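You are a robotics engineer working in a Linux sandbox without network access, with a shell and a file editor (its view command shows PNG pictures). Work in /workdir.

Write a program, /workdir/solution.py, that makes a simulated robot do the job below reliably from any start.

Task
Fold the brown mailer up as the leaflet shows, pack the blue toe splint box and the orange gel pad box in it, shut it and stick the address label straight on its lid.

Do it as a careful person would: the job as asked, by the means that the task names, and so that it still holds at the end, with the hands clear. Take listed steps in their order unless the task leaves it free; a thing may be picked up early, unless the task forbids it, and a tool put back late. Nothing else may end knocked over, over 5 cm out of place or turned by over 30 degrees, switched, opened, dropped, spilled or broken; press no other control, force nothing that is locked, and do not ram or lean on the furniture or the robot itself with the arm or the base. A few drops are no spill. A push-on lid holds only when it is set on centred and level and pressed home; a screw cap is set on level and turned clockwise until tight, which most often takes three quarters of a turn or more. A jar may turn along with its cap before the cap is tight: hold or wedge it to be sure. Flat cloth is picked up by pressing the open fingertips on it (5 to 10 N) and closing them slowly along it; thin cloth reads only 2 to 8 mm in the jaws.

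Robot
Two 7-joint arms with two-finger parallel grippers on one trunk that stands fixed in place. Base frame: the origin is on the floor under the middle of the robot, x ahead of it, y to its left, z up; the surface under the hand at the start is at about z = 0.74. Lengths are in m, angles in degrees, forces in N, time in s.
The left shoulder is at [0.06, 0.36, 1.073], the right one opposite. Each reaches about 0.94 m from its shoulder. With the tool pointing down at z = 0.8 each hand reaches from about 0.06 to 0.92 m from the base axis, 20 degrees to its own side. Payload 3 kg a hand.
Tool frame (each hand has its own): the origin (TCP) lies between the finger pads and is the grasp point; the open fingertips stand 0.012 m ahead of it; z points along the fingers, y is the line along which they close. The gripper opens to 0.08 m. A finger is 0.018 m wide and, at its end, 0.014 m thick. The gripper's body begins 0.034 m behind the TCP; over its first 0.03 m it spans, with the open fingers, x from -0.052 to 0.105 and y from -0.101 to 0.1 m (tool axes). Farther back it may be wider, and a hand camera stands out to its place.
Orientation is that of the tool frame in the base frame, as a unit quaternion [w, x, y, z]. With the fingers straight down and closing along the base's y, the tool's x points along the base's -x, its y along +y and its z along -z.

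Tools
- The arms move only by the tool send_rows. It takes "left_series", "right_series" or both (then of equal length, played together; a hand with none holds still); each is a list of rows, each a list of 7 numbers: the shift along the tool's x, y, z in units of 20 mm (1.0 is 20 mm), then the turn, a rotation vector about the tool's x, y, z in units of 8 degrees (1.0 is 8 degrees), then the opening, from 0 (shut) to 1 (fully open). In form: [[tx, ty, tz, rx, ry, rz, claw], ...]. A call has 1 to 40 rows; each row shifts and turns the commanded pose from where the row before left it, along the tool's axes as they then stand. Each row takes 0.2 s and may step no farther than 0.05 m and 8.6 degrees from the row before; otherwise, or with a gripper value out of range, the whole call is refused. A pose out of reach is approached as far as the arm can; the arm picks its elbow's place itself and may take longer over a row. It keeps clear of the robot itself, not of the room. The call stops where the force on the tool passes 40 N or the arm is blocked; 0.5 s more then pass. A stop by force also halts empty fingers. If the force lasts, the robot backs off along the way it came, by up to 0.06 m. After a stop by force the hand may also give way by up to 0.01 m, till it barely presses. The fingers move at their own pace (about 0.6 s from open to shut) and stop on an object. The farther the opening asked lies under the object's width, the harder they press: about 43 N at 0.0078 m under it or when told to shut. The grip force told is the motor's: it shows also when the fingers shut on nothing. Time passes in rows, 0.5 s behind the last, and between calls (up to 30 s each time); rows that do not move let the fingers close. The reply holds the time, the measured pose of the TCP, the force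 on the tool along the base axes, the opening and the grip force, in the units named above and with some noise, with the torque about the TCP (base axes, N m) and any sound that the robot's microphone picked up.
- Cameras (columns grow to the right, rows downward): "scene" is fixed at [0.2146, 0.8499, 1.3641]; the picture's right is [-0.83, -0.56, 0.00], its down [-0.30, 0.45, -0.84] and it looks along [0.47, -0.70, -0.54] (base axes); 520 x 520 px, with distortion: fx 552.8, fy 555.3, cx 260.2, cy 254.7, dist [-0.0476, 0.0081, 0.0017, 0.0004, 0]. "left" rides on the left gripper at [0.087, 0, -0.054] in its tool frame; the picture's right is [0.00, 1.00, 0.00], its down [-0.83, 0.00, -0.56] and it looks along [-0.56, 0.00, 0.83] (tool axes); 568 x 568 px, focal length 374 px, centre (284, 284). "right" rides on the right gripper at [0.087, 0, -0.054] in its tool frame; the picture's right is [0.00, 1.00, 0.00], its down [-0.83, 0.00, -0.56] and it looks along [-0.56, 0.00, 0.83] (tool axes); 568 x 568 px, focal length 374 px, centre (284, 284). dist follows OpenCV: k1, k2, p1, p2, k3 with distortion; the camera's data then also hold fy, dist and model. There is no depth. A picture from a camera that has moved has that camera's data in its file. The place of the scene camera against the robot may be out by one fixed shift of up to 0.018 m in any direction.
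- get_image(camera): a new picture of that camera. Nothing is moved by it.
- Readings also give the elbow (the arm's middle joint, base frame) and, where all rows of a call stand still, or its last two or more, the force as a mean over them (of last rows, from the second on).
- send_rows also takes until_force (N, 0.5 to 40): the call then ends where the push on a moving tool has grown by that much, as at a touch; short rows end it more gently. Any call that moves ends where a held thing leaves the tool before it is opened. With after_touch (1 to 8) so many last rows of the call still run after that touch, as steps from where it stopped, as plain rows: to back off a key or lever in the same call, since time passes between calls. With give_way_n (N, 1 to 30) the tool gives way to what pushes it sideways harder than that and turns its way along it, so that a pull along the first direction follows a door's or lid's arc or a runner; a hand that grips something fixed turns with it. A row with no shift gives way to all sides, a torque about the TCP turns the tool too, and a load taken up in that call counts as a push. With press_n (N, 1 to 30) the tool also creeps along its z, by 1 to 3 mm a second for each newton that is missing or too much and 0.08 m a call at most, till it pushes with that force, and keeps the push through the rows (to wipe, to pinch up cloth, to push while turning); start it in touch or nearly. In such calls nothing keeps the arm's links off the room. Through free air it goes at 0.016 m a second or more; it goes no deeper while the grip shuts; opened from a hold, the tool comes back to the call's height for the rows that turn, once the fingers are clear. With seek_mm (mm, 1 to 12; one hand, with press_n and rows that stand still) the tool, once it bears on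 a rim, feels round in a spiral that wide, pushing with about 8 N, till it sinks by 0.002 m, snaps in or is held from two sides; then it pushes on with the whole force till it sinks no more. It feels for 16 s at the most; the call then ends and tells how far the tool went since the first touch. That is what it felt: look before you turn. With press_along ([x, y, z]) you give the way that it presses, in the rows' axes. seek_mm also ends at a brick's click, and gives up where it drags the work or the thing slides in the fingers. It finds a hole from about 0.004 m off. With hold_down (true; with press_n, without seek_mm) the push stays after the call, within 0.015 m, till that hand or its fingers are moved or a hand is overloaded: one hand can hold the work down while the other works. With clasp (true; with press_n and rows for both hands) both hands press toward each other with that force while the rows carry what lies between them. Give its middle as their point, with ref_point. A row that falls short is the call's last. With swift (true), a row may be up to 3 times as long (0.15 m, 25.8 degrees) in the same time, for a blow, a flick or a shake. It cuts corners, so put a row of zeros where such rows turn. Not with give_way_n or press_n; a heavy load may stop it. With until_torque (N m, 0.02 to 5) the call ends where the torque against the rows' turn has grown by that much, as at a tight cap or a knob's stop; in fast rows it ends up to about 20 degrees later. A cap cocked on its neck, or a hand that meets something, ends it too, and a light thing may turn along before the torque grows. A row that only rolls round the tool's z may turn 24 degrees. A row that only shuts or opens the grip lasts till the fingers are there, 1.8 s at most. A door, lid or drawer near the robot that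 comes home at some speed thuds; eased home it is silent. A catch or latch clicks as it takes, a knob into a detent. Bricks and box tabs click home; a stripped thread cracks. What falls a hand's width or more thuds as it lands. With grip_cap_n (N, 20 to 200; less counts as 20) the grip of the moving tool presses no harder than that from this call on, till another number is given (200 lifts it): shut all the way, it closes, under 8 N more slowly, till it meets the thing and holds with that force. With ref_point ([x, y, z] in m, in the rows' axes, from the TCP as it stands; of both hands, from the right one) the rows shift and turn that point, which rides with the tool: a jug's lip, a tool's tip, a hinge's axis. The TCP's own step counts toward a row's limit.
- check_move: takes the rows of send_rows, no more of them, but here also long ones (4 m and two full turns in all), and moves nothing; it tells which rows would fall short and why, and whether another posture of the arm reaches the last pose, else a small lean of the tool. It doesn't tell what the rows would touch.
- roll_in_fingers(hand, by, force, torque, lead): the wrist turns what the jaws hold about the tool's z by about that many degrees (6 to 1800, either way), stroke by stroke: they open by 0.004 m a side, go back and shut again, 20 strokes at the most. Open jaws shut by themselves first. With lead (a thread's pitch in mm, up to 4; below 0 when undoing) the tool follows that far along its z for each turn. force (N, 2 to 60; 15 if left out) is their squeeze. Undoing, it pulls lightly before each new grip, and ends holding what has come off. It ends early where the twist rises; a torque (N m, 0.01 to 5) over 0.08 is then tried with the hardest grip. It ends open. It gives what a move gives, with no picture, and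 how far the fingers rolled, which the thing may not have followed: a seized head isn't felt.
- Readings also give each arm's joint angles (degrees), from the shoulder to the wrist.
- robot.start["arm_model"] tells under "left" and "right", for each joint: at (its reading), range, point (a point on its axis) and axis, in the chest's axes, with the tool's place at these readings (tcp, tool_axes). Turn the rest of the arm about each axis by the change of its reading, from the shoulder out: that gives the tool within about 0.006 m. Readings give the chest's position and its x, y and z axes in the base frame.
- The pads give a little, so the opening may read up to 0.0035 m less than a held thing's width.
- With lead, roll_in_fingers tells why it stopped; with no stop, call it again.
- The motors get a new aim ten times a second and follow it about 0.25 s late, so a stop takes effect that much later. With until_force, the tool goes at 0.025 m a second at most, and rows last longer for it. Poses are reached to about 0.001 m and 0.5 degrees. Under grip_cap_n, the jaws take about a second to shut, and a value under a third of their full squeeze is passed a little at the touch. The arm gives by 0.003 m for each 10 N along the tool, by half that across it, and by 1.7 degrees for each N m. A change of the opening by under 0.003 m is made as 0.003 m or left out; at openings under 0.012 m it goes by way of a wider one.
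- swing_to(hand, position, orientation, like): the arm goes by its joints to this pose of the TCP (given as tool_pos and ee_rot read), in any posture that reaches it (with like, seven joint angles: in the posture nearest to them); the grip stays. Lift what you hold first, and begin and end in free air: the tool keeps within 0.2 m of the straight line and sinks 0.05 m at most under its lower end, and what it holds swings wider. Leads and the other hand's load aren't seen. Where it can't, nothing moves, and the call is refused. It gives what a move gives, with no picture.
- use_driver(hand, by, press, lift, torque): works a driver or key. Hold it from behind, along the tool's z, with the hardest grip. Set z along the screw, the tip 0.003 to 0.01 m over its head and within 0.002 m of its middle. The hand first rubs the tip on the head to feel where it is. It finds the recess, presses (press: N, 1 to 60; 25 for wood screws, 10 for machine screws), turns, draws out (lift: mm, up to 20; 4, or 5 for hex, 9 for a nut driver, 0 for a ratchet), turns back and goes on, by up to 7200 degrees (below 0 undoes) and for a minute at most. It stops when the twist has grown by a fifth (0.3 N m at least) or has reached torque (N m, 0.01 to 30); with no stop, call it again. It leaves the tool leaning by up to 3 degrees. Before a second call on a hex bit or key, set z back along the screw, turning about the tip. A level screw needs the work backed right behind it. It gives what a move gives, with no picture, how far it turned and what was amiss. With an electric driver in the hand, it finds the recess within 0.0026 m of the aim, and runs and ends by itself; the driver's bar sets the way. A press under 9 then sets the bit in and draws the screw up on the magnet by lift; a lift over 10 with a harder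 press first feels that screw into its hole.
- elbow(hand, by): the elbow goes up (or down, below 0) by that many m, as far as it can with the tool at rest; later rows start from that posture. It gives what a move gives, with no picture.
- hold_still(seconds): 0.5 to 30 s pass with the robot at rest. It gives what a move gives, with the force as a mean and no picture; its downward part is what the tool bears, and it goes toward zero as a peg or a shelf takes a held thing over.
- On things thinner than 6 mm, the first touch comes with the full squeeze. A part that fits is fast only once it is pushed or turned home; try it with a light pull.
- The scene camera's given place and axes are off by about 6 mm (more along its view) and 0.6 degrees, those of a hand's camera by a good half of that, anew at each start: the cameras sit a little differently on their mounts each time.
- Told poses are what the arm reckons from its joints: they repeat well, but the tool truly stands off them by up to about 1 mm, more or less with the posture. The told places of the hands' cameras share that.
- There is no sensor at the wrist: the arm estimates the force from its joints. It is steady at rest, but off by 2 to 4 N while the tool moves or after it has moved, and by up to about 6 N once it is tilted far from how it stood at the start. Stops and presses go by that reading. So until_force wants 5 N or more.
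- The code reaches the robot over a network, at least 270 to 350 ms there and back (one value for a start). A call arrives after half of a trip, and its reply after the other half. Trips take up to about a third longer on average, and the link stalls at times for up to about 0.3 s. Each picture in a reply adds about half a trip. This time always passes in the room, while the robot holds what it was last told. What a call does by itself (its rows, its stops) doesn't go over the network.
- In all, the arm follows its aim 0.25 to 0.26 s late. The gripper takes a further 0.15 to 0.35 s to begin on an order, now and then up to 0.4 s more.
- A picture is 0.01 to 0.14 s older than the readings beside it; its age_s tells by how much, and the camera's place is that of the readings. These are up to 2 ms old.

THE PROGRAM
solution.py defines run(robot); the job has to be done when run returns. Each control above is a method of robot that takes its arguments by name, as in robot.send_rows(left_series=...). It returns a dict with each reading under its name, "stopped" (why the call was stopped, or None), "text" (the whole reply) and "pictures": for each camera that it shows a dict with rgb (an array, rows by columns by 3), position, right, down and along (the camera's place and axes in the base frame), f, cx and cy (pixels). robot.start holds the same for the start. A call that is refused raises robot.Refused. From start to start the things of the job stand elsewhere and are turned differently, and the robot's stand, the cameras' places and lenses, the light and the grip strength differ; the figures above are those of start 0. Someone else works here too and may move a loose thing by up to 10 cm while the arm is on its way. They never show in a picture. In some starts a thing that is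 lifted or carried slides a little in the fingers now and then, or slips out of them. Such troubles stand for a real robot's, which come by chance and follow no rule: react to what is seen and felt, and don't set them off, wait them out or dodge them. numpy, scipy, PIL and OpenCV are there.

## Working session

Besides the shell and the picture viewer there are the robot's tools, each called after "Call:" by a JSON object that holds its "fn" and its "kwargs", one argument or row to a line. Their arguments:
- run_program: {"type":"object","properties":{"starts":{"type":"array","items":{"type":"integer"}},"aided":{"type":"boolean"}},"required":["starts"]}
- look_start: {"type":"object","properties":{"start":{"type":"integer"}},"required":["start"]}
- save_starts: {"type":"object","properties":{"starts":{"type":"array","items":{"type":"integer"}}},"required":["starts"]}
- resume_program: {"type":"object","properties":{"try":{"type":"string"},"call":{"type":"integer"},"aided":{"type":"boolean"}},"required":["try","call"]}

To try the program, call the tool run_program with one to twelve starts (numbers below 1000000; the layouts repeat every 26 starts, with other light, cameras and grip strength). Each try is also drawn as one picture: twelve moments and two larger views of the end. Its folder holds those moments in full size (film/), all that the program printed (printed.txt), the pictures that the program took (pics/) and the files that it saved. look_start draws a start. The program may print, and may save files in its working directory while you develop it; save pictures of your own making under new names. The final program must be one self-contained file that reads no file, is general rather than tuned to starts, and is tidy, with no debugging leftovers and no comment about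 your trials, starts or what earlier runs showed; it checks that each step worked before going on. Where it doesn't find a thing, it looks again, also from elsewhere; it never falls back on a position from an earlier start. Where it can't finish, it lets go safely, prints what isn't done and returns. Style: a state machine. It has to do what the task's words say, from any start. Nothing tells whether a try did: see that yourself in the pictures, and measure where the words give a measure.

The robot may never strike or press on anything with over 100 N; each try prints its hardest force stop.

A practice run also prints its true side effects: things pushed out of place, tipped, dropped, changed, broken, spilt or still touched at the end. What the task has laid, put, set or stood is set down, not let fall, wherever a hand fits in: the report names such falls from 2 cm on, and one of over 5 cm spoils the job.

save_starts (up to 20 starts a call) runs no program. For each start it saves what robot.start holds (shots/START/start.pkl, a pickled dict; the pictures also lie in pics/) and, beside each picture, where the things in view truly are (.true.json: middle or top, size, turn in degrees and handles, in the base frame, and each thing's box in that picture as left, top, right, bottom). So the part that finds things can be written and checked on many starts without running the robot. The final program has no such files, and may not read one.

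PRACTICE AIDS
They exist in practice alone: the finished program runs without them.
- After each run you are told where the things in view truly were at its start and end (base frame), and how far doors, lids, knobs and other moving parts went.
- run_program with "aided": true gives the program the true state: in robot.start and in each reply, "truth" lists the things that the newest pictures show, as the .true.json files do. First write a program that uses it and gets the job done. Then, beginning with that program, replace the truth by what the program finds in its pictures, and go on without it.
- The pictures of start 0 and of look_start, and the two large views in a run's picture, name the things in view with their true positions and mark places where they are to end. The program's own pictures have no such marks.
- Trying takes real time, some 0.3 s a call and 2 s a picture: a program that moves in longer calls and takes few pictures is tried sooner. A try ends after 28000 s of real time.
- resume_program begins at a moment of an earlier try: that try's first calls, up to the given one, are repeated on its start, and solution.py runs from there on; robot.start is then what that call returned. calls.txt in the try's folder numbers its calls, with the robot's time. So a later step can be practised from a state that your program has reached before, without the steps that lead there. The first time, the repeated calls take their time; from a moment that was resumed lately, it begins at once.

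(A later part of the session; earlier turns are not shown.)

```bash
cd /workdir && cat src/3_plan.py
```

```text
# ---------------------------------------------------------------- room on the table

PIVOT = 50                  # v of the middle of the flat blank
# Seen from the point of the front edge at which the mailer is worked on (mm):
FEEDER_BAN = [(0, -385), (45, -385), (60, -300), (170, -300), (250, -255), (290, -150), (300, 0), (0, 0)]
GOODS_BAN = [(-50, 350), (0, 350), (140, 335), (330, 235), (420, 100), (420, -400), (-50, -400)]


def clearance(state, size, points):
    """How far (mm) the points are from an oblong thing."""
    beyond = abs(frame_of(state).of(points)[..., :2]) - np.array(size[:2]) / 2
    return np.linalg.norm(np.maximum(beyond, 0), axis=-1) + np.minimum(beyond.max(-1), 0)


def border(state, size):
    frame, corners = frame_of(state), np.array(oblong(-0.5, 0.5, -0.5, 0.5)) * size[:2]
    return np.array([frame.at(*(a + (b - a) * k)) for a, b in zip(corners, np.roll(corners, 1, 0)) for k in (0, 0.5)])


def depth_in(polygon, origin, points):
    """How deep (mm) the points reach into a polygon that is given from origin."""
    return max(cv2.pointPolygonTest(np.float32(polygon), point, True)
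               for point in ((points[:, :2] - origin) * 1000).tolist())


def glide(start, goal, step, swing, pivot=0):
    """Frames from start to goal, at most step mm and swing degrees apart, turning about (0, pivot)."""
    a, b = start.at(0, pivot)[:2], goal.at(0, pivot)[:2]
    count = 2 + int(max(np.linalg.norm(b - a) * 1000 / step, abs(goal.yaw - start.yaw) / swing))
    return [Frame(point - pivot / 1000 * ray(yaw + 90), yaw, start.side)
            for point, yaw in zip(np.linspace(a, b, count), np.linspace(start.yaw, goal.yaw, count))]


class Table:
    """The table's edges, the things on it and the lane (a y) in which the mailer is worked on."""

    def __init__(self, edge, left):
        self.edge, self.left = edge, left
        self.bounds = edge, edge + 0.55, -0.7, left
        self.things = {}
        self.lane = None

    def others(self, name=None):
        return [(state, GOODS.get(other, FEEDER_SIZE)) for other, state in self.things.items() if other != name]

    def choose_lane(self):
        feeder = border(state_of(Frame(frame_of(self.things['feeder']).at(0, -15), self.things['feeder']['yaw'])),
                        (FEEDER_SIZE[0], FEEDER_SIZE[1] + 30))
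        self.lane = min(np.arange(0.1, 0.245, 0.01), key=lambda y: max(0, depth_in(FEEDER_BAN, (self.edge, y), feeder)))

    def station(self, depth, yaw, side=1, right=0):
        return Frame((self.edge + depth / 1000, self.lane - right / 1000), yaw, side)

    def in_the_way(self, name, state):
        return depth_in(GOODS_BAN, (self.edge, self.lane), border(state, GOODS[name]))

    def parking(self, name, mailer):
        """The nearest place for a box that leaves the mailer room to turn."""
        own, blank = self.things[name], MAILER.footprint(mailer)

        def cost(state):
            rim = border(state, GOODS[name])
            reach = np.linalg.norm(frame_of(state).centre[:2] - SHOULDER['left']) * 1000
            faults = [self.in_the_way(name, state) + 10, 30 - clearance(state, GOODS[name], blank).min(),
                      25 - (rim[:, 0].min() - self.edge) * 1000, 25 - (self.left - rim[:, 1].max()) * 1000,
                      (rim[:, 0].max() - self.edge) * 1000 - 420, 370 - reach, reach - 720]
            faults += [60 - clearance(other, size, rim).min() for other, size in self.others(name)]
            return 30 * np.maximum(faults, 0).sum() + apart(state, own)
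        return min(({'x': x, 'y': y, 'yaw': yaw} for yaw in (own['yaw'], 0)
                    for x in self.edge * 1000 + np.arange(55, 400, 20)
                    for y in np.arange(self.left * 1000 - 55, self.lane * 1000 + 150, -20)), key=cost)

    def drag_risk(self, frames, rim):
        """How much a drag along these frames crowds the other things, and the best hand and u to press at."""
        points = np.array([frame.centre + rim @ frame.axes.T / 1000 for frame in frames])
        faults = [25 - clearance(state, size, points).min(1) for state, size in self.others()]
        faults += [(points[..., 0].max(1) - self.edge) * 1000 - 400,
                   [25 - (frame.at(0, PIVOT)[0] - self.edge) * 1000 for frame in frames]]
        grips = []
        for u, hand in itertools.product((124, -124), HANDS):
            spots = np.array([frame.at(u, 0) for frame in frames])
            reach = np.linalg.norm(spots[:, :2] - SHOULDER[hand], axis=1) * 1000
            awkward = [62 - (spots[:, 0] - self.edge) * 1000, 330 - reach, reach - 760,
                       125 - clearance(self.things['feeder'], FEEDER_SIZE, spots)]
            grips.append((np.maximum(awkward, 0).sum() + reach.max() / 5000, hand, u))
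        risk, hand, u = min(grips)
        return np.maximum(faults, 0).sum() + risk, hand, u

    def plan_drag(self, mailer, goal):
        """The first leg of the cheapest way to the goal, directly or by way of a turning place: its end, hand and u."""
        start = frame_of(mailer)
        rim = start.of(MAILER.footprint(mailer))[::3]

        def leg(a, b):
            frames = glide(a, b, 20, 6, PIVOT)
            risk, hand, u = self.drag_risk(frames, rim)
            return 10 + len(frames) + risk, b, hand, u
        ends = [Frame(goal.centre, start.yaw + wrap(goal.yaw - start.yaw, middle)) for middle in (-180, 180)]
        plans = [leg(start, end) for end in ends]
        if min(plan[0] - abs(plan[1].yaw - start.yaw) / 6 for plan in plans) > 25:
            for end, share, depth, aside in itertools.product(ends, (0, 0.3, 0.7, 1), (100, 145, 190), (-60, 0, 60)):
                yaw = start.yaw + (end.yaw - start.yaw) * share
                via = Frame(self.station(depth, 0).at(0, aside)[:2] - PIVOT / 1000 * ray(yaw + 90), yaw)
                cost, *first = leg(start, via)
                plans.append((cost + leg(via, end)[0], *first))
        return min(plans, key=lambda plan: plan[0])[1:]


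# ---------------------------------------------------------------- poses of the hands at the work

TIP_EDGE = (-9, 0, 0)       # the edge of the shut fingertips that faces away from the camera
BACK_SPAN, LID_SPAN = 61.4, 109.1
BACK_HINGE, LID_HINGE = np.array([56.5, 1.5]), np.array([57.3, 62.9])       # (v, w), the latter on the raised wall

# The shut fingers (u, v, w, lean) as they sweep an ear into the box.
EAR_SWEEPS = {
    'front ear': [(132, -90, 30, 6), (141, -61, 29, 6), (139, -45, 28, 6), (127, -31, 26, 6),
                  (112, -22, 25, 6), (95, -18, 25, 6), (82, -23, 25, 6), (73, -28, 25, 6)],
    'back ear': [(113, 128, 22, 53), (114, 110, 22, 53), (122, 96, 22, 49), (131, 79, 22, 44), (135, 58, 22, 44),
                 (128, 38, 22, 44), (111, 25, 22, 44), (92, 22, 22, 44), (82, 27, 22, 44), (76, 34, 22, 44)]}


def hands_of(frame):
    """The hand that holds the mailer and the one that works at its +u end, with the front wall toward the robot."""
    return HANDS[::frame.side]


def flap_pose(frame, hinge, out, angle, radius, lean):
    """The shut fingers against the underside of a flap that points from hinge (u, v) toward out when it is flat."""
    reach, rise = radius * ray(angle) + CARD / 2 * ray(angle - 90)
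    return frame.pose((*(hinge + reach * ray(out)), CARD / 2 + rise), out, lean, 0, TIP_EDGE)


def wing_pose(frame, angle, radius=44):
    """Once clear of the table the hand leans away from the robot, which keeps the two wrists apart."""
    return flap_pose(frame, (82, 192), 0, angle, radius, [np.interp(angle, (30, 100), k) for k in ((25, 17), (0, -17))])


def tuck_pose(frame, angle, radius=None):
    u, usual = np.interp(angle, (10, 70), (71, 32)), np.interp(angle, (-16, 10), (48, 44))
    return flap_pose(frame, (u, 227), 90, angle, radius or usual, (0, 25))


def front_pose(frame, angle, radius=48):
    return flap_pose(frame, (72, -56.5), -90, angle, radius, (0, -np.interp(angle, (0, 40, 90, 132), (25, 30, 40, 42))))


def tuck_pinch(frame, end, slope, gap=0):
    """The pinch on the tuck flap, which rises at slope from the lid's end (v, w from the foot of the back wall)."""
    return frame.pose((0, *(BACK_HINGE + end + 19 * ray(slope))), 0, (0, 90 - slope), gap)


def front_pinch(frame, lean, gap=0):
    """The pinch on the front wall, which takes on the hand's lean along v."""
    return frame.pose((-60, -56.5 + 30.5 * np.tan(np.radians(lean[1])), 32), 180, lean, gap)


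def side_pinch(frame, gap=0):
    return frame.pose((-89.8, -19, 48), -90, (0, -46), gap)


def ear_paths(frame, ear):
    """Poses that come in from the side, sweep an ear into the box and leave it there."""
    camera, away = (-90, (0, 0, 50)) if ear == 'front ear' else (180, (50, 0, 30))
    sweep = [frame.pose(key[:3], camera, (key[3], 0)) for key in EAR_SWEEPS[ear]]
    return ([frame.shifted(sweep[0], 55, 0, 110), frame.shifted(sweep[0], 20, 0, 35)], sweep,
            [*sweep[-2:-5:-1], frame.shifted(sweep[-4], *away), frame.shifted(sweep[-4], 110, -10, 100)])


def roll_paths(frame):
    """Poses that get under a side flap, raise it and tip its inner wall over with the back of a finger,
    and draw that wall down into the box with a finger's pad."""
    def back(u, v, w):
        off_table = abs(frame.yaw + 90) - 16
        gap, lean, twist = (np.interp(w, (10, 70), ends) for ends in ((20, 50), (28, 35), (off_table, 0)))
        return frame.pose((u, v, w), twist - 90, lean * ray(twist), gap, (0, gap / 2 + 14.5, 0))

    def raised(angle):
        reach, rise = np.interp(angle, (50, 90), (117, 108)) * ray(angle) + CARD / 2 * ray(angle - 90)
        return back(93.2 + reach, np.interp(angle, (25, 75), (-45, -8)), CARD / 2 + rise)
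    under = [back(234, -45, 20), back(234, -45, -12), back(213, -45, -12)]
    over = [back(94.7 + reach, -8, 62.6 + rise) for reach, rise in (46 * ray(angle) for angle in (102, 114, 126))]
    down = [frame.pose((u, -6, w), -90, (lean, 0), gap, (0, gap / 2, 0)) for u, w, lean, gap in (
        (64, 90, 33, 48), (61, 78, 28, 48), (59, 66, 22, 47), (58, 53, 14, 46), (60, 42, 7, 43), (66, 33, 2, 38),
        (73, 28, 0, 34))]
    return under, arc(raised, -6, 90, 6), over, down


def wall_pose(frame, w, gap, u=90):
    """The fingers astride a side wall."""
    return frame.pose((u, -2, w), -90, gap=gap)


def lid_pose(frame, slope, lean, gap):
    """One finger on the outside of the lid, which stands at slope (0 open, 180 shut), and the other ahead of it."""
    rear = LID_HINGE + 66 * ray(slope) + CARD / 2 * ray(slope - 90)
    return frame.pose((22, *(rear + gap / 2 * ray(180 - lean))), 0, (0, lean), gap)


def straddle_pose(frame, slope, bend, radius=34):
    """One finger on the lid and the other, radius from its end, on the tuck flap, which they keep bent."""
    rear = 66 * ray(slope) + CARD / 2 * ray(slope - 90)
    front = LID_SPAN * ray(slope) + radius * ray(slope + bend) + CARD / 2 * ray(slope + bend - 90)
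    lean = min(58, wrap(180 - np.degrees(np.arctan2(*(front - rear)[::-1]))))
    gap = min(68, np.linalg.norm(front - rear))
    return frame.pose((22, *(LID_HINGE + front - gap / 2 * ray(180 - lean))), 0, (0, lean), gap)


def grasp_pose(state, gap):
    pose = frame_of(state).pose((0, 0, 9), 180, gap=gap)
    return pose.but(spin=wrap(pose.spin, -45, 180))


def packing_pose(frame, u, v, w, lean=0):
    return frame.pose((u, v, w), 180, (0, lean))


def tab_pose(frame, camera, v, w, gap=0):
    """The hand leaning far toward -v, with the tip of its lower finger at (0, v, w)."""
    return frame.pose((0, *((v, w) + gap / 2 * ray(60))), camera, (0, -60), gap)


def taking_paths(label, skew, camera):
    """Poses that get the fingers round the label's free end, askew to it by skew, and peel it off the feeder."""
    pose = partial(tab_pose, Frame(label.at(0, -LABEL_GRIP), label.yaw + skew), camera)
    return ([pose(-42, 170, 30), pose(-32, 70, 30), pose(-5, 65, 30)],
            [pose(0, 84), pose(-2, 95), pose(-12, 120), pose(-42, 190)])


def laying_paths(mailer, skew, camera, grip=(0, -LABEL_GRIP)):
    """Poses that bring the label, pinched at grip, over the lid, lay it down and slip the fingers off it."""
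    pose = partial(tab_pose, Frame(mailer.at(grip[0], grip[1] + 5), mailer.yaw + skew), camera)
    return ([pose(7, 190), pose(7, 120)], [pose(7, 108), pose(7, 99), pose(3, 89), pose(-0.5, 79)],
            [pose(v, w, 24) for v, w in ((-0.5, 79), (-6, 79), (-12, 79), (-26, 79), (-51, 85), (-101, 150))])


def dab_pose(frame, v, w):
    return frame.pose((0, v, w), 90, (0, 25), 0, (9, 0, 0))


def lookout(hand, spot, away=0.22):
    """A pose from which the hand's camera looks across spot from its own side."""
    tip = np.clip(spot[0], 0.48, 0.62), spot[1] + OUTWARD[hand] * away, TABLE + 0.27
    return Pose(tip, -90 * OUTWARD[hand], gap=80)


def overhead(spot, height, back=0.0, spin=0):
    """A pose above spot, drawn back toward the side of the camera."""
    return Pose((*(spot[:2] - back * ray(spin)), TABLE + height / 1000), spin, gap=80)
```

View /workdir/tmp/a.png

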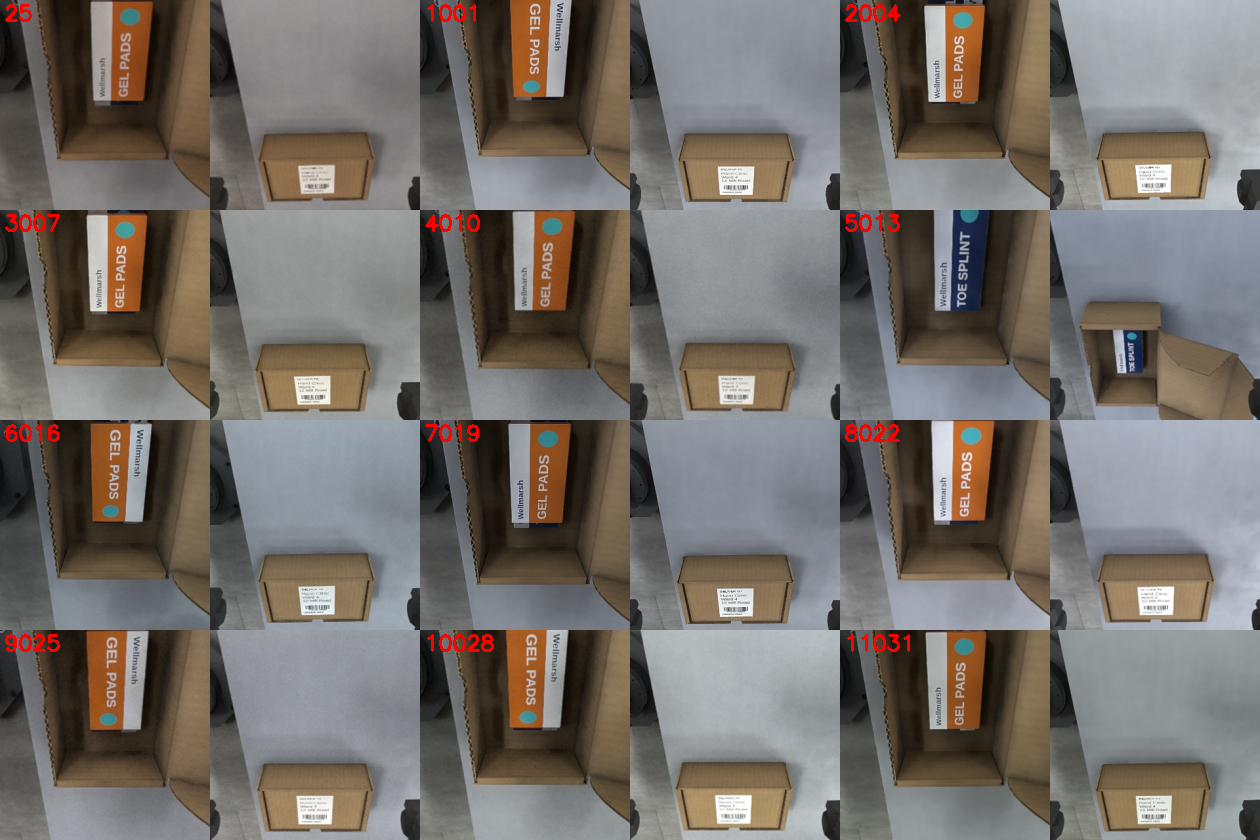

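```bash
cd /workdir && cat src/2_vision.py
```

```text
# ---------------------------------------------------------------- models of the things

CARD = 3.0


def mailer_panels():
    """The flat blank. name: (parent, a point on the hinge, direction away from the hinge, outline)."""
    panels = {
        'base': (None, None, None, oblong(-93.2, 93.2, -56.5, 56.5)),
        'front': ('base', (0, -56.5), (0, -1),
                  [(-90, -56.5), (-90, -116.6), (-11, -116.6), (0, -106), (11, -116.6), (90, -116.6), (90, -56.5)]),
        'back': ('base', (0, 56.5), (0, 1), oblong(-90, 90, 56.5, 117.9)),
        'lid': ('back', (0, 117.9), (0, 1), oblong(-82, 82, 117.9, 227)),
        'tuck': ('lid', (0, 227), (0, 1), [(-77, 227), (77, 227), (77, 263), (71.3, 275.5), (59, 281.7),
                                           (-59, 281.7), (-71.3, 275.5), (-77, 263)])}
    ear = [(89.9, 59), (138, 59), (142, 62.5), (142, 99.2), (116, 113.5), (89.9, 114.5)]
    wing = [(82, 120), (92, 122), (104, 129), (115, 140), (126, 155), (133.3, 166), (133.3, 202.2), (82, 220.7)]
    inner = [(161.1, 53.3), (219.7, 50.4), (221.7, 38), (221.7, 22), (219.7, 18)]
    for side in (1, -1):
        for name, parent, hinge, outline in (
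                ('front ear', 'front', 89.9, [(u, -v) for u, v in ear]),
                ('back ear', 'back', 89.9, ear),
                ('wing', 'lid', 82, wing),
                ('outer', 'base', 93.2, oblong(93.2, 154.3, -57.5, 57.5)),
                ('top', ('outer', side), 154.3, oblong(154.3, 161.1, -54, 54)),
                ('inner', ('top', side), 161.1, inner + [(u, -v) for u, v in inner[::-1]])):
            panels[name, side] = parent, (side * hinge, 0), (side, 0), [(side * u, v) for u, v in outline]
    return panels


class Shape:
    """Hinged flat panels that reach from low to high. A state of it is a dict with x, y (mm),
    yaw and the angle of each panel that is not flat."""

    def __init__(self, panels, low, high, spacing):
        self.panels, self.low, self.high = panels, low, high
        rim = []
        for index, panel in enumerate(panels.values()):
            outline = np.array(panel[3], float)
            following = np.roll(outline, -1, 0)
            sense = np.sign((outline[:, 0] * following[:, 1] - outline[:, 1] * following[:, 0]).sum())
            for a, b in zip(outline, following):
                length = np.linalg.norm(b - a)
                along, count = (b - a) / length, max(1, int(length / spacing))
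                rim += [(index, *(a + (b - a) * k), *along, sense * along[1], -sense * along[0])
                        for k in (np.arange(count) + 0.5) / count]
        rim = np.array(rim)
        self.owner, self.rim, self.along, self.out = rim[:, 0].astype(int), rim[:, 1:3], rim[:, 3:5], rim[:, 5:7]

    def frames(self, state):
        placed = {None: (turn([0, 0, state['yaw']]), np.array([state['x'], state['y'], TABLE * 1000]))}
        for name, (parent, hinge, away, _) in self.panels.items():
            axes, origin = placed[parent]
            if state.get(name):
                fold = turn(np.array([away[1], -away[0], 0]) * state[name])
                pivot = np.array([*hinge, (self.low + self.high) / 2])
                axes, origin = axes @ fold, origin + axes @ (pivot - fold @ pivot)
            placed[name] = axes, origin
        return [np.array([placed[name][i] for name in self.panels]) / 1000 for i in (0, 1)]

    @staticmethod
    def place(frames, owner, uv, w):
        return np.einsum('nij,nj->ni', frames[0][owner], np.c_[uv, np.broadcast_to(w, len(uv))]) + frames[1][owner]

    def solids(self, state):
        frames = self.frames(state)
        return [np.vstack([self.place(frames, [i] * len(panel[3]), panel[3], w) for w in (self.low, self.high)])
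                for i, panel in enumerate(self.panels.values())]

    def footprint(self, state):
        return self.place(self.frames(state), self.owner, self.rim, 0)

    def contour(self, view, state):
        """The rim points that lie on the silhouette: their indices, heights, pixels and outward normals."""
        frames = self.frames(state)

        def pixels(uv, w=(self.low + self.high) / 2):
            return view.pixel(self.place(frames, self.owner, uv, w))
        middle = pixels(self.rim)
        normal = (pixels(self.rim + self.along) - middle)[:, ::-1] * [1, -1]
        normal /= np.linalg.norm(normal, axis=1)[:, None] + 1e-9
        normal *= np.sign(((pixels(self.rim + self.out) - middle) * normal).sum(1))[:, None]
        low, high = pixels(self.rim, self.low), pixels(self.rim, self.high)
        top = ((high - low) * normal).sum(1) > 0
        edge, body = np.where(top[:, None], high, low), view.paint(self.solids(state))
        keep = np.flatnonzero((sample(body, edge + 2.5 * normal) + sample(body, edge + 6 * normal) < 0.01)
                              & (sample(view.free, edge) > 0.99))
        return keep, np.where(top, self.high, self.low)[keep], edge[keep], normal[keep]


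def slab(length, width, low, high):
    return Shape({'body': (None, None, None, oblong(-length / 2, length / 2, -width / 2, width / 2))}, low, high, 4)


def frame_of(state, side=1):
    return Frame((state['x'] / 1000, state['y'] / 1000), state['yaw'], side)


def state_of(frame):
    return {'x': frame.centre[0] * 1000, 'y': frame.centre[1] * 1000, 'yaw': frame.yaw}


def apart(a, b):
    return np.hypot(a['x'] - b['x'], a['y'] - b['y'])


MAILER = Shape(mailer_panels(), 0, CARD, 6)
GOODS = {'blue': (105, 48, 18), 'orange': (85, 50, 17)}
# The sign of a box's warmth, its least size, and the share of it that still counts at the box's edge.
TINTS = {'blue': (-1, 0.1, 0.1), 'orange': (1, 0.27, 0.3)}
FEEDER_SIZE = (118, 107, 75)
FEEDER = slab(*FEEDER_SIZE[:2], 0, FEEDER_SIZE[2])
LABEL_SIZE, LABEL_HEIGHT = (60, 80), 75
LABEL_OUT = 48              # from the middle of the feeder's body to that of the label
LABEL_GRIP = 28             # from the middle of the label to where it is pinched
ROUGH = {'x': 30, 'y': 30, 'yaw': 20}


# ---------------------------------------------------------------- vision

def sample(image, pixels, order=1):
    return map_coordinates(image, [pixels[..., 1] - 0.5, pixels[..., 0] - 0.5], order=order, cval=0)


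def closed(mask, size):
    return cv2.morphologyEx(np.float32(mask), cv2.MORPH_CLOSE, np.ones((size, size)))


class View:
    """A picture of a hand's camera, as brightness and warmth against the colour of the table."""

    def __init__(self, eyes, hand, picture, solids):
        self.eyes, self.hand = eyes, hand
        self.eye = np.array(picture['position'])
        self.axes = np.array([picture[key] for key in ('right', 'down', 'along')]).T
        self.focal, self.centre = picture['f'], np.array([picture['cx'], picture['cy']])
        self.size = picture['rgb'].shape[:2]
        self.free = 1 - cv2.dilate(self.paint(solids), np.ones((11, 11)))       # not hidden by a hand
        self.free[:4] = self.free[-4:] = self.free[:, :4] = self.free[:, -4:] = 0
        rgb = cv2.GaussianBlur(np.float32(picture['rgb']), (0, 0), 0.8)
        if hand not in eyes.white:
            eyes.white[hand] = self.table_colour(rgb)
        rgb /= eyes.white[hand]
        self.light = rgb.mean(2)
        self.warm = (rgb[..., 0] - rgb[..., 2]) / (3 * self.light + 0.05)
        self.brown = np.clip(np.minimum(self.warm / 0.15, (0.4 - self.warm) / 0.1), 0, 1)

    def table_colour(self, rgb):
        x, y = np.meshgrid(np.arange(0.5, 0.8, 0.004), np.arange(-0.55, 0.55, 0.004))
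        pixels = self.pixel(np.c_[x.ravel(), y.ravel(), np.full(x.size, TABLE)])
        column, row = pixels[sample(self.free, pixels, 0) > 0].astype(int).T
        colours = rgb[row, column]
        return np.median(colours[(np.ptp(colours, axis=1) < 0.25 * colours.max(1)) & (colours.max(1) > 80)], 0)

    def camera(self):
        """Place and axes of the camera, with the error of its mount taken out."""
        mount = self.eyes.mount[self.hand]
        axes = self.axes @ turn(mount[3:])
        return self.eye + axes @ mount[:3] / 1000, axes

    def pixel(self, points):
        eye, axes = self.camera()
        local = (points - eye) @ axes
        return self.centre + self.focal * local[..., :2] / np.maximum(local[..., 2:], 1e-3)

    def ground(self, pixels, height):
        eye, axes = self.camera()
        rays = np.c_[(pixels - self.centre) / self.focal, np.ones(len(pixels))] @ axes.T
        return eye + rays * ((TABLE + height / 1000 - eye[2]) / np.minimum(rays[:, 2], -1e-3))[:, None]

    def paint(self, solids):
        """The silhouette of convex solids, each given by its corners and cut off just before the lens."""
        image = np.zeros(self.size, np.uint8)
        for corners in solids:
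            depth = (corners - self.eye) @ self.axes[:, 2] - 0.02
            ahead, behind = np.flatnonzero(depth > 0), np.flatnonzero(depth <= 0)
            cuts = [corners[i] + (corners[j] - corners[i]) * depth[i] / (depth[i] - depth[j])
                    for i in ahead for j in behind]
            if len(ahead):
                outline = np.int32(np.clip(self.pixel(np.vstack([corners[ahead], *cuts])) - 0.5, -2e4, 2e4) * 8)
                cv2.fillConvexPoly(image, cv2.convexHull(outline), 1, shift=3)
        return np.float32(image)


class Eyes:
    def __init__(self, arms):
        self.arms = arms
        self.mount = {hand: np.zeros(6) for hand in HANDS}      # shift (mm) and turn (degrees) of each camera
        self.white = {}

    def views(self, hands=HANDS):
        return [View(self, hand, self.arms.robot.get_image(camera=hand)['pictures'][hand],
                     [solid for other in HANDS for solid in self.hand_solids(other, other != hand)]) for hand in hands]

    def hand_solids(self, hand, whole):
        half = self.arms.opening(hand) / 2
        boxes = [((-11, 11), (s * (half - 2), s * (half + thick)), z)
                 for s in (1, -1) for thick, z in ((17, (-7, 14)), (28, (-36, -7)))]
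        if whole:
            boxes += [((-33, 33), (-104, 104), (-150, -33)), ((-56, 116), (-20, 20), (-100, -42)),
                      ((-58, 58), (-58, 58), (-350, -105))]
        pose = self.arms.measured(hand)
        return [pose.points(list(itertools.product(*box))) for box in boxes]


def find_steps(view, mask, pixels, normals, reach):
    """How far along each normal the mask steps down, and whether it does so at all."""
    offsets = np.arange(-reach - 5, reach + 5.1, 0.5)
    line = pixels[:, None] + offsets[:, None] * normals[:, None]
    total, seen = np.cumsum(sample(mask, line), 1), sample(view.free, line, 0)
    i, n = np.arange(10, len(offsets) - 10), np.arange(len(pixels))
    step = (2 * total[:, i] - total[:, i - 10] - total[:, i + 10]) / 10 * seen[:, i - 10] * seen[:, i + 10]
    best = (step * (1 - 0.3 * abs(offsets[i]) / reach)).argmax(1)
    k = i[best]
    inside, outside = (total[n, k - 6] - total[n, k - 10]) / 4, (total[n, k + 10] - total[n, k + 6]) / 4
    level = ((total[n, k + 6] - total[n, k - 6]) / 12 - outside) / np.maximum(inside - outside, 0.1)
    return offsets[k] + 0.25 + 6 * (level - 0.5), step[n, best] > 0.5


def fit(shape, views, masks, state, spread, reaches, mounts=None):
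    """Fits the silhouette to the masks by the entries of state that spread names (with how far each may be
    out), and by the cameras' mounts if given. Returns the state and the share of the contour that fits."""
    keys, hands = list(spread), list(mounts or ())
    prior = np.r_[[state.get(key, 0.0) for key in keys], np.zeros(6 * len(hands))]
    sigma = np.r_[list(spread.values()), [3, 3, 4, 0.35, 0.35, 0.35] * len(hands)]

    def unpack(values):
        for i, hand in enumerate(hands):
            mounts[hand] = values[len(keys) + 6 * i:][:6].copy()
        return {**state, **dict(zip(keys, values))}

    def misfit(values):
        frames = shape.frames(unpack(values))
        return np.concatenate([(view.pixel(shape.place(frames, shape.owner[i], shape.rim[i], w)) * normals).sum(1)
                               - goal for view, i, w, normals, goal in matches])

    def cost(values):
        error, scale = misfit(values), reach / 4
        return np.r_[np.sign(error) * scale * np.sqrt(np.log1p((error / scale) ** 2)), (values - prior) / sigma]
    values = prior
    for reach in reaches:
        matches, count = [], 0
        for view, mask in zip(views, masks):
            i, w, pixels, normals = shape.contour(view, unpack(values))
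            offset, good = find_steps(view, mask, pixels, normals, reach)
            matches.append((view, i[good], w[good], normals[good], ((pixels * normals).sum(1) + offset)[good]))
            count += len(i)
        solution = least_squares(lambda z: cost(prior + sigma * z), (values - prior) / sigma, max_nfev=12)
        values = prior + sigma * solution.x
    return unpack(values), (abs(misfit(values)) < 2.5).sum() / max(count, 30)


def search(shape, views, masks, state, reach, turns, step):
    """The place within reach and turns of state where the mask lies just inside the contour and not outside it."""
    grid = np.arange(-reach, reach + 1, step)
    shifts = np.array([(x, y, 0) for x in grid for y in grid])[:, None] / 1000
    yaws = np.arange(-turns, turns + 1, 6)
    frames = shape.frames(state)
    centre, some = frames[1][0], np.arange(0, len(shape.rim), 1 + len(shape.rim) // 200)
    inner, outer = (shape.place(frames, shape.owner[some], shape.rim[some] + d * shape.out[some], shape.high)
                    for d in (-step, step))
    score = np.zeros((len(yaws), len(shifts)))
    for view, mask in zip(views, masks):
        vote = (cv2.GaussianBlur(mask, (0, 0), 3) - 0.5) * view.free
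        hulls = [cv2.convexHull(np.float32(view.pixel(solid))) for solid in shape.solids(state)]
        clear = [all(cv2.pointPolygonTest(hull, pixel, False) < 0 for hull in hulls)
                 for pixel in view.pixel(outer).tolist()]
        points, sign = np.vstack([inner[clear], outer[clear]]), np.repeat([1, -1], sum(clear))
        for j, yaw in enumerate(yaws):
            score[j] += sample(vote, view.pixel(centre + (points - centre) @ turn([0, 0, yaw]).T + shifts), 0) @ sign
    j, i = np.unravel_index(score.argmax(), score.shape)
    x, y, _ = (centre + shifts[i, 0]) * 1000
    return {**state, 'x': x, 'y': y, 'yaw': state['yaw'] + yaws[j]}


def settle(views, state, before):
    """Changes the mailer's place, and the hinges that have been folded from their angles before,
    while its silhouette comes to cover more brown. A fold may have sprung back or failed altogether."""
    votes = [(view.brown - 0.5) * view.free for view in views]
    best = -np.inf

    def attempt(changes, gain):
        nonlocal state, best
        solids = MAILER.solids({**state, **changes})
        cover = sum(float((view.paint(solids) * vote).sum()) for view, vote in zip(views, votes))
        if cover > best + gain:
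            state, best = {**state, **changes}, cover

    def refine(keys, steps):
        for step, key, sense in itertools.product(steps, keys, (1, -1)):
            attempt({key: state[key] + sense * step / (3 if key == 'yaw' else 1)}, 15)
    meant = state
    attempt({}, 0)
    refine(ROUGH, (12, 6, 3))
    for hinges, share in itertools.product([before, *zip(before)], (0, 0.2, 0.4, 0.6, 1)):
        attempt({key: before[key] + share * (meant[key] - before[key]) for key in hinges}, 100)
    refine([*ROUGH, *before], (12, 12, 6, 6, 3))
    return state


def track_mailer(views, state, fresh):
    """The mailer at its last state, near it or, given more than two views, anywhere; None if it isn't seen.
    fresh holds the angles expected of the hinges that have been folded since."""
    before, state = {key: state.get(key, 0) for key in fresh}, {**state, **fresh}
    masks = [view.brown for view in views]
    spread = {**dict.fromkeys(state, 4), **ROUGH, **dict.fromkeys(fresh, 20)}
    best, best_share = None, 0.55
    for reach, turns in [(0, 0), (132, 42)] + [(264, 180)] * (len(views) > 2):
        start = search(MAILER, views, masks, state, reach, turns, 12) if reach else state
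        found, share = fit(MAILER, views, masks, settle(views, start, before), spread, (16, 8, 5))
        if share > best_share + 0.1 * (reach > 0):
            best, best_share = found, share
        if best_share > 0.75:
            break
    return best


def table_edge(views, axis, across, along):
    """The first of the places across at which a line (x or y constant, by axis) runs along a step in colour."""
    grid = np.broadcast_arrays(across[:, None], along)
    points = np.stack([grid[axis], grid[1 - axis], np.full(grid[0].shape, TABLE)], -1)
    steps, seen = 0, 0
    for view in views:
        pixels = view.pixel(points)
        usable = sample(view.free * (1 - cv2.dilate(np.float32(view.warm > 0.08), np.ones((9, 9)))), pixels, 0)
        usable = usable[4:] * usable[:-4]
        colour = np.log(sample(view.light, pixels) + 0.05), 5 * sample(view.warm, pixels)
        steps = steps + (np.minimum(np.hypot(*(c[4:] - c[:-4] for c in colour)) / 0.12, 1) * usable).sum(1)
        seen = seen + usable.sum(1)
    score = steps / (seen + 20)
    strong = np.flatnonzero(score > max(0.4, 0.6 * score.max()))
    return across[2 + strong[0] + score[strong[0]:][:5].argmax()] if len(strong) else None


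def patches(views, masks, height, area, bounds):
    """States at the middles of the patches of the masks that are about area (cm2) large, the likeliest first."""
    found = []
    for view, mask in zip(views, masks):
        solid = cv2.morphologyEx(np.uint8(mask * view.free), cv2.MORPH_OPEN, np.ones((3, 3)))
        for outline in cv2.findContours(np.uint8(closed(solid, 7)), cv2.RETR_EXTERNAL, cv2.CHAIN_APPROX_SIMPLE)[0]:
            hull = cv2.convexHull(np.float32(view.ground(outline[:, 0] + 0.5, height)[:, :2]))
            x, y = cv2.minAreaRect(hull)[0]
            off = abs(np.log(cv2.contourArea(hull) * 1e4 / area + 1e-9))
            if off < 1.1 and bounds[0] < x < bounds[1] and bounds[2] < y < bounds[3]:
                found.append((off + 3 * np.hypot(x - view.eye[0], y - view.eye[1]), x * 1000, y * 1000))
    return [{'x': x, 'y': y, 'yaw': 0} for _, x, y in sorted(found)[:4]]


def find_good(views, name, bounds, under=0):
    """The blue or the orange box, by its colour and the white band on its top; under: the height it lies at."""
    length, width, height = GOODS[name]
    box = slab(length, width, under, under + height)
    sense, least, faintest = TINTS[name]
    tints = [sense * view.warm for view in views]
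    best, best_share = None, 0.3
    for state in patches(views, [tint > least for tint in tints], box.high, 42, bounds):
        frame, near, masks = frame_of(state), [], []
        disc, ring = (np.array([frame.at(*r * ray(a), box.high) for a in range(0, 360, 10) for r in radii])
                      for radii in ((6, 12, 18, 24), (70, 85)))
        for view, tint in zip(views, tints):
            around = view.pixel(ring)
            around = around[sample(view.free, around, 0) > 0]
            level = np.percentile(sample(tint, view.pixel(disc)), 90)
            if len(around) > 12 and level > least + 0.03:
                floor, light = (np.median(sample(image, around)) for image in (tint, view.light))
                colour = np.clip(((tint - floor) / max(level - floor, 0.05) - faintest) / 0.15, 0, 1)
                white = np.clip((view.light / light - 1.12) / 0.2, 0, 1) * (abs(view.warm) < 0.11)
                near.append(view)
                masks.append(closed(np.maximum(colour, white), 7))
        if near:
            state, share = fit(box, near, masks, search(box, near, masks, state, 20, 90, 4), ROUGH, (10, 6, 4))
            if share > best_share:
                best, best_share = state, share
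    return best


def lies_at(view, name, state):
    """Whether a close view shows the colour of a box inside its outline at state, and none of it round about."""
    length, width, height = GOODS[name]
    sense, least, _ = TINTS[name]
    tinted = (sense * view.warm > least) * view.free
    near, wide = (view.paint(slab(length + more, width + more, 0, height).solids(state)) for more in (12, 70))
    return (tinted * near).sum() > 0.12 * near.sum() and (tinted * (wide - near)).sum() < 0.02 * near.sum()


def middle_of(views, name, spot):
    """The point at which two views agree about the middle of a box near spot, however it stands, or None."""
    sense, least, _ = TINTS[name]
    sights = []
    for view in views:
        pixels = np.argwhere((sense * view.warm > least + 0.08) * view.free)[:, ::-1] + 0.5
        pixels = pixels[np.linalg.norm(view.ground(pixels, 40) - spot, axis=1) < 0.14]
        if len(pixels) < 200:
            return None
        sights.append(view.ground(pixels.mean(0, keepdims=True), np.arange(80)))
    return np.mean(sights, 0)[np.linalg.norm(sights[0] - sights[1], axis=1).argmin()]


def find_feeder(views, bounds):
    """The dark body of the feeder, turned so that its label sticks out toward -v."""
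    masks = [np.float32(np.clip((0.8 - view.light) / 0.3, 0, 1) * (abs(view.warm) < 0.1)) for view in views]
    for state in patches(views, [mask > 0.7 for mask in masks], 45, 200, bounds):
        state, _ = fit(FEEDER, views, masks, search(FEEDER, views, masks, state, 32, 45, 8), ROUGH, (16, 8))

        def paleness(yaw):
            frame = frame_of({**state, 'yaw': yaw})
            front = np.array([frame.at(u, v, LABEL_HEIGHT) for u in range(-20, 21, 5) for v in range(-50, -14, 5)])
            return sum(sample(view.light * view.free, view.pixel(front)).sum() for view in views)
        yaw = wrap(max(state['yaw'] + 90 * np.arange(4), key=paleness))
        state, share = fit(FEEDER, views, masks, {**state, 'yaw': yaw}, ROUGH, (12, 6))
        if share > 0.3:
            return state
    return None


def find_label(views, feeder):
    """The label on the feeder, by its edges against the dark body."""
    frame = frame_of(feeder)
    masks = [closed(np.clip((view.light - 0.5) / 0.45, 0, 1), 5) for view in views]
    state, share = fit(slab(*LABEL_SIZE, LABEL_HEIGHT, LABEL_HEIGHT + 0.2), views, masks,
                       state_of(Frame(frame.at(0, -LABEL_OUT), frame.yaw)), {'x': 5, 'y': 5, 'yaw': 3}, (10, 5, 3))
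    return state if share > 0.35 else None


def label_over_lid(views, expected, height, droop=0, skew=0):
    """The label, by its edges against the mailer. It is at height where it is pinched and droops from there,
    in the direction of the fingers, which are askew to it by skew."""
    panel = None, (0, -LABEL_GRIP), ray(90 + skew), oblong(-30, 30, -40, 40)
    shape = Shape({'droop': panel}, height, height + 0.2, 4)
    masks = [closed((1 - view.brown) * np.clip((view.light - 0.6) / 0.3, 0, 1), 7) for view in views]
    spread = {'x': 6, 'y': 6, 'yaw': 10, 'droop': 15 if droop else 0.1}
    state, share = fit(shape, views, masks, {**state_of(expected), 'droop': droop}, spread, (28, 14, 6, 3))
    return state if share > 0.3 else None
```

```bash
cd /workdir && sed -n 312,388p src/4_job.py; cat rs.py; cat runs/093_start5013/printed.txt; ls runs/093_start5013; cat tmp/ed.py; cat mk.sh
```

```text
        return State.TUCK

    def tuck(self):
        frame = self.place(self.table.station(32, 0, -1))
        hold = frame.pose((-20, 144, 12), -90, (0, -24), 50)
        self.crease('left', hold, partial(tuck_pose, frame), 55, 160, 10 + 8 * self.tries, {'tuck': 98})
        self.require_angle('tuck', 75, 115)
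        return State.BACK_WALL

    def buckle(self, poses):
        """Pushes along the lid, pose by pose, till it gives way."""
        peak = 0
        for pose in poses:
            self.arms.move('left', pose, 12)
            push = np.linalg.norm(self.arms.force('left'))
            if push < peak - 8:
                return
            peak = max(peak, push)
        raise Setback('the lid does not bend back')

    def back_wall(self):
        """Led by the tuck flap, the lid and the back wall first rise as one. A push along them then bends
        the lid back, and the lid pushes the wall over far enough to stay upright. The right hand holds
        the base down, first near the crease and then out of the wall's way."""
        arms, frame = self.arms, self.place(self.table.station(32, 0, -1), 3)

        def straight(*keys):
            return [tuck_pinch(frame, span * ray(rise), slope) for rise, span, slope in keys]

        def bent(*keys):
            return [tuck_pinch(frame, BACK_SPAN * ray(wall) + LID_SPAN * ray(lid), slope) for wall, lid, slope in keys]
        wall = self.mailer.get('back', 0)
        lid = wall + self.mailer.get('lid', 0)
        pinch = bent((wall, lid, min(lid + self.mailer['tuck'], 90)))[0].but(gap=42)
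        rise = straight(*[key for key in ((7, 171, 90), (15, 171, 92), (25, 171, 95), (35, 171, 98), (48, 171, 95),
                                          (60, 171, 98), (68, 171, 90), (74, 171, 82)) if key[0] > wall])
        sink = straight((68, 171, 76), (60, 171, 70), (48, 171, 60), (35, 171, 52), (22, 171, 46))
        over = bent((90, 25, 70), (105, 33, 70), (120, 40, 68), (135, 44, 65), (150, 46, 65), (165, 48, 65))
        near, far = (frame.pose((-25, v, 12), -90, (0, -25), 80) for v in (-4, -26))
        self.pin('right', near, 22, [pinch.backed(50), pinch] + rise + sink + over)
        arms.move('left', pinch.backed(50))
        arms.move('left', pinch, 12)
        self.pinch('left', 'the tuck flap', CARD)
        self.folding = {'back': 85, 'lid': -62, 'tuck': 49}
        if wall - lid < 25:
            arms.move('left', rise + rise[-1:] * 10 + sink, 12)
        arms.move('right', [near.raised(-2), far.raised(-2)], 8)
        arms.press('right', 22, 4)
        if wall - lid < 25:
            self.buckle(straight(*[(22, span, 46) for span in range(163, 126, -4)]))
            arms.move('left', bent((66, 3, 55), (78, 14, 66)), 6)
        arms.move('left', over, 6)
        arms.wait(15 + 5 * self.tries)
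        arms.move('left', bent((150, 46, 65), (135, 42, 65), (115, 36, 68), (100, 31, 72), (88, 27, 78)), 6)
        arms.grip('left', 36)
        arms.move('left', arms.aim['left'].backed(50))
        arms.lift('right', 20)
        self.mailer.update({('back ear', side): -42 for side in (1, -1)})
        self.watch()
        self.require_angle('back', 68, 100)
        return State.FRONT_WALL

    def front_wall(self):
        frame = self.place(self.table.station(32, 0, -1), 3)
        hold = frame.pose((-111, 21, 10), 90, gap=80)
        self.crease('right', hold, partial(front_pose, frame), 60, 139, 28, {'front': 79})
        self.require_angle('front', 62, 100)
        return State.LEFT_EARS

    # ------------------------------------------------------------ the ends

    def pinch(self, hand, what, thickness):
        self.arms.send({hand: [self.arms.aim[hand].but(gap=0)] * 3})
        require(abs(self.arms.opening(hand) - thickness) < 0.3 * thickness + 0.7, what + ' is not in the fingers')

    def way_out(self, pinch):
        return [pinch.backed(50), pinch.backed(50).above(self.headroom(pinch)).but(lean=(0, 0))]
import sys,glob,re,os
os.system('cat /workdir/src/*.py > /workdir/prog.py')
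extra=sys.argv[3] if len(sys.argv)>3 else 'tries=2'
if sys.argv[1]=='-': res=None; extra=sys.argv[2] if len(sys.argv)>2 else 'tries=2'
else:
    res=(sys.argv[1],sys.argv[2])
    for d in sorted(d for r in sys.argv[1].split(',') for d in glob.glob('/workdir/runs/%s*'%r)):
      for n in sys.argv[2].split(','):
        m=re.search(r'== %s t([\d.]+)'%n,open(d+'/log.txt').read())
        if not m: continue
        t=float(m.group(1)); c=min((l.split() for l in open(d+'/calls.txt')),key=lambda l:abs(float(l[1])-t)); print(os.path.basename(d),n,'call',c,t)
open('/workdir/solution.py','w').write("import sys; sys.path.insert(0,'/workdir')\nimport dev\ndef run(robot): dev.run(robot,resume=%r,%s)\n"%(res,extra))
Could not move the two boxes out of the way: the orange box has moved.
Could not move the two boxes out of the way: a pose was out of reach.
The left hand is not clear: a pose was out of reach.
Could not crease the tuck flap: a hand was stopped: stopped in row 3 (left hand): the force on the tool passed its limit at 40 N (th.
Could not pack the gel pad box: a pose was out of reach.
Could not pack the gel pad box: a pose was out of reach.
Could not pack the gel pad box: a pose was out of reach.
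Could not pack the gel pad box: a pose was out of reach.
Not done: pack the gel pad box; shut the lid; lay the label on the lid; press the label down.
calls.txt
film
film.png
pics
printed.txt
solution.py
class Ed:
    def __init__(s,p): s.p='/workdir/'+p; s.s=open(s.p).read()
    def sub(s,a,b,n=1):
        assert s.s.count(a)>=1,a
        assert n==0 or s.s.count(a)==n,(s.s.count(a),a)
        s.s=s.s.replace(a,b); return s
    def cut(s,start,end,new):
        i=s.s.index(start); j=s.s.index(end,i+1); s.s=s.s[:i]+new+s.s[j:]; return s
    def __enter__(s): return s
    def __exit__(s,t,*a):
        if t is None: open(s.p,'w').write(s.s)
#!/bin/bash
cd /workdir; cat src/*.py > prog.py; export OMP_NUM_THREADS=1; for k in "$@"; do python3 mock.py 1 $k > tmp/m_$k.txt 2>&1 & done; wait; for k in "$@"; do cat tmp/m_$k.txt; done | grep -v 'is packed' | cut -c1-${W:-170}
```

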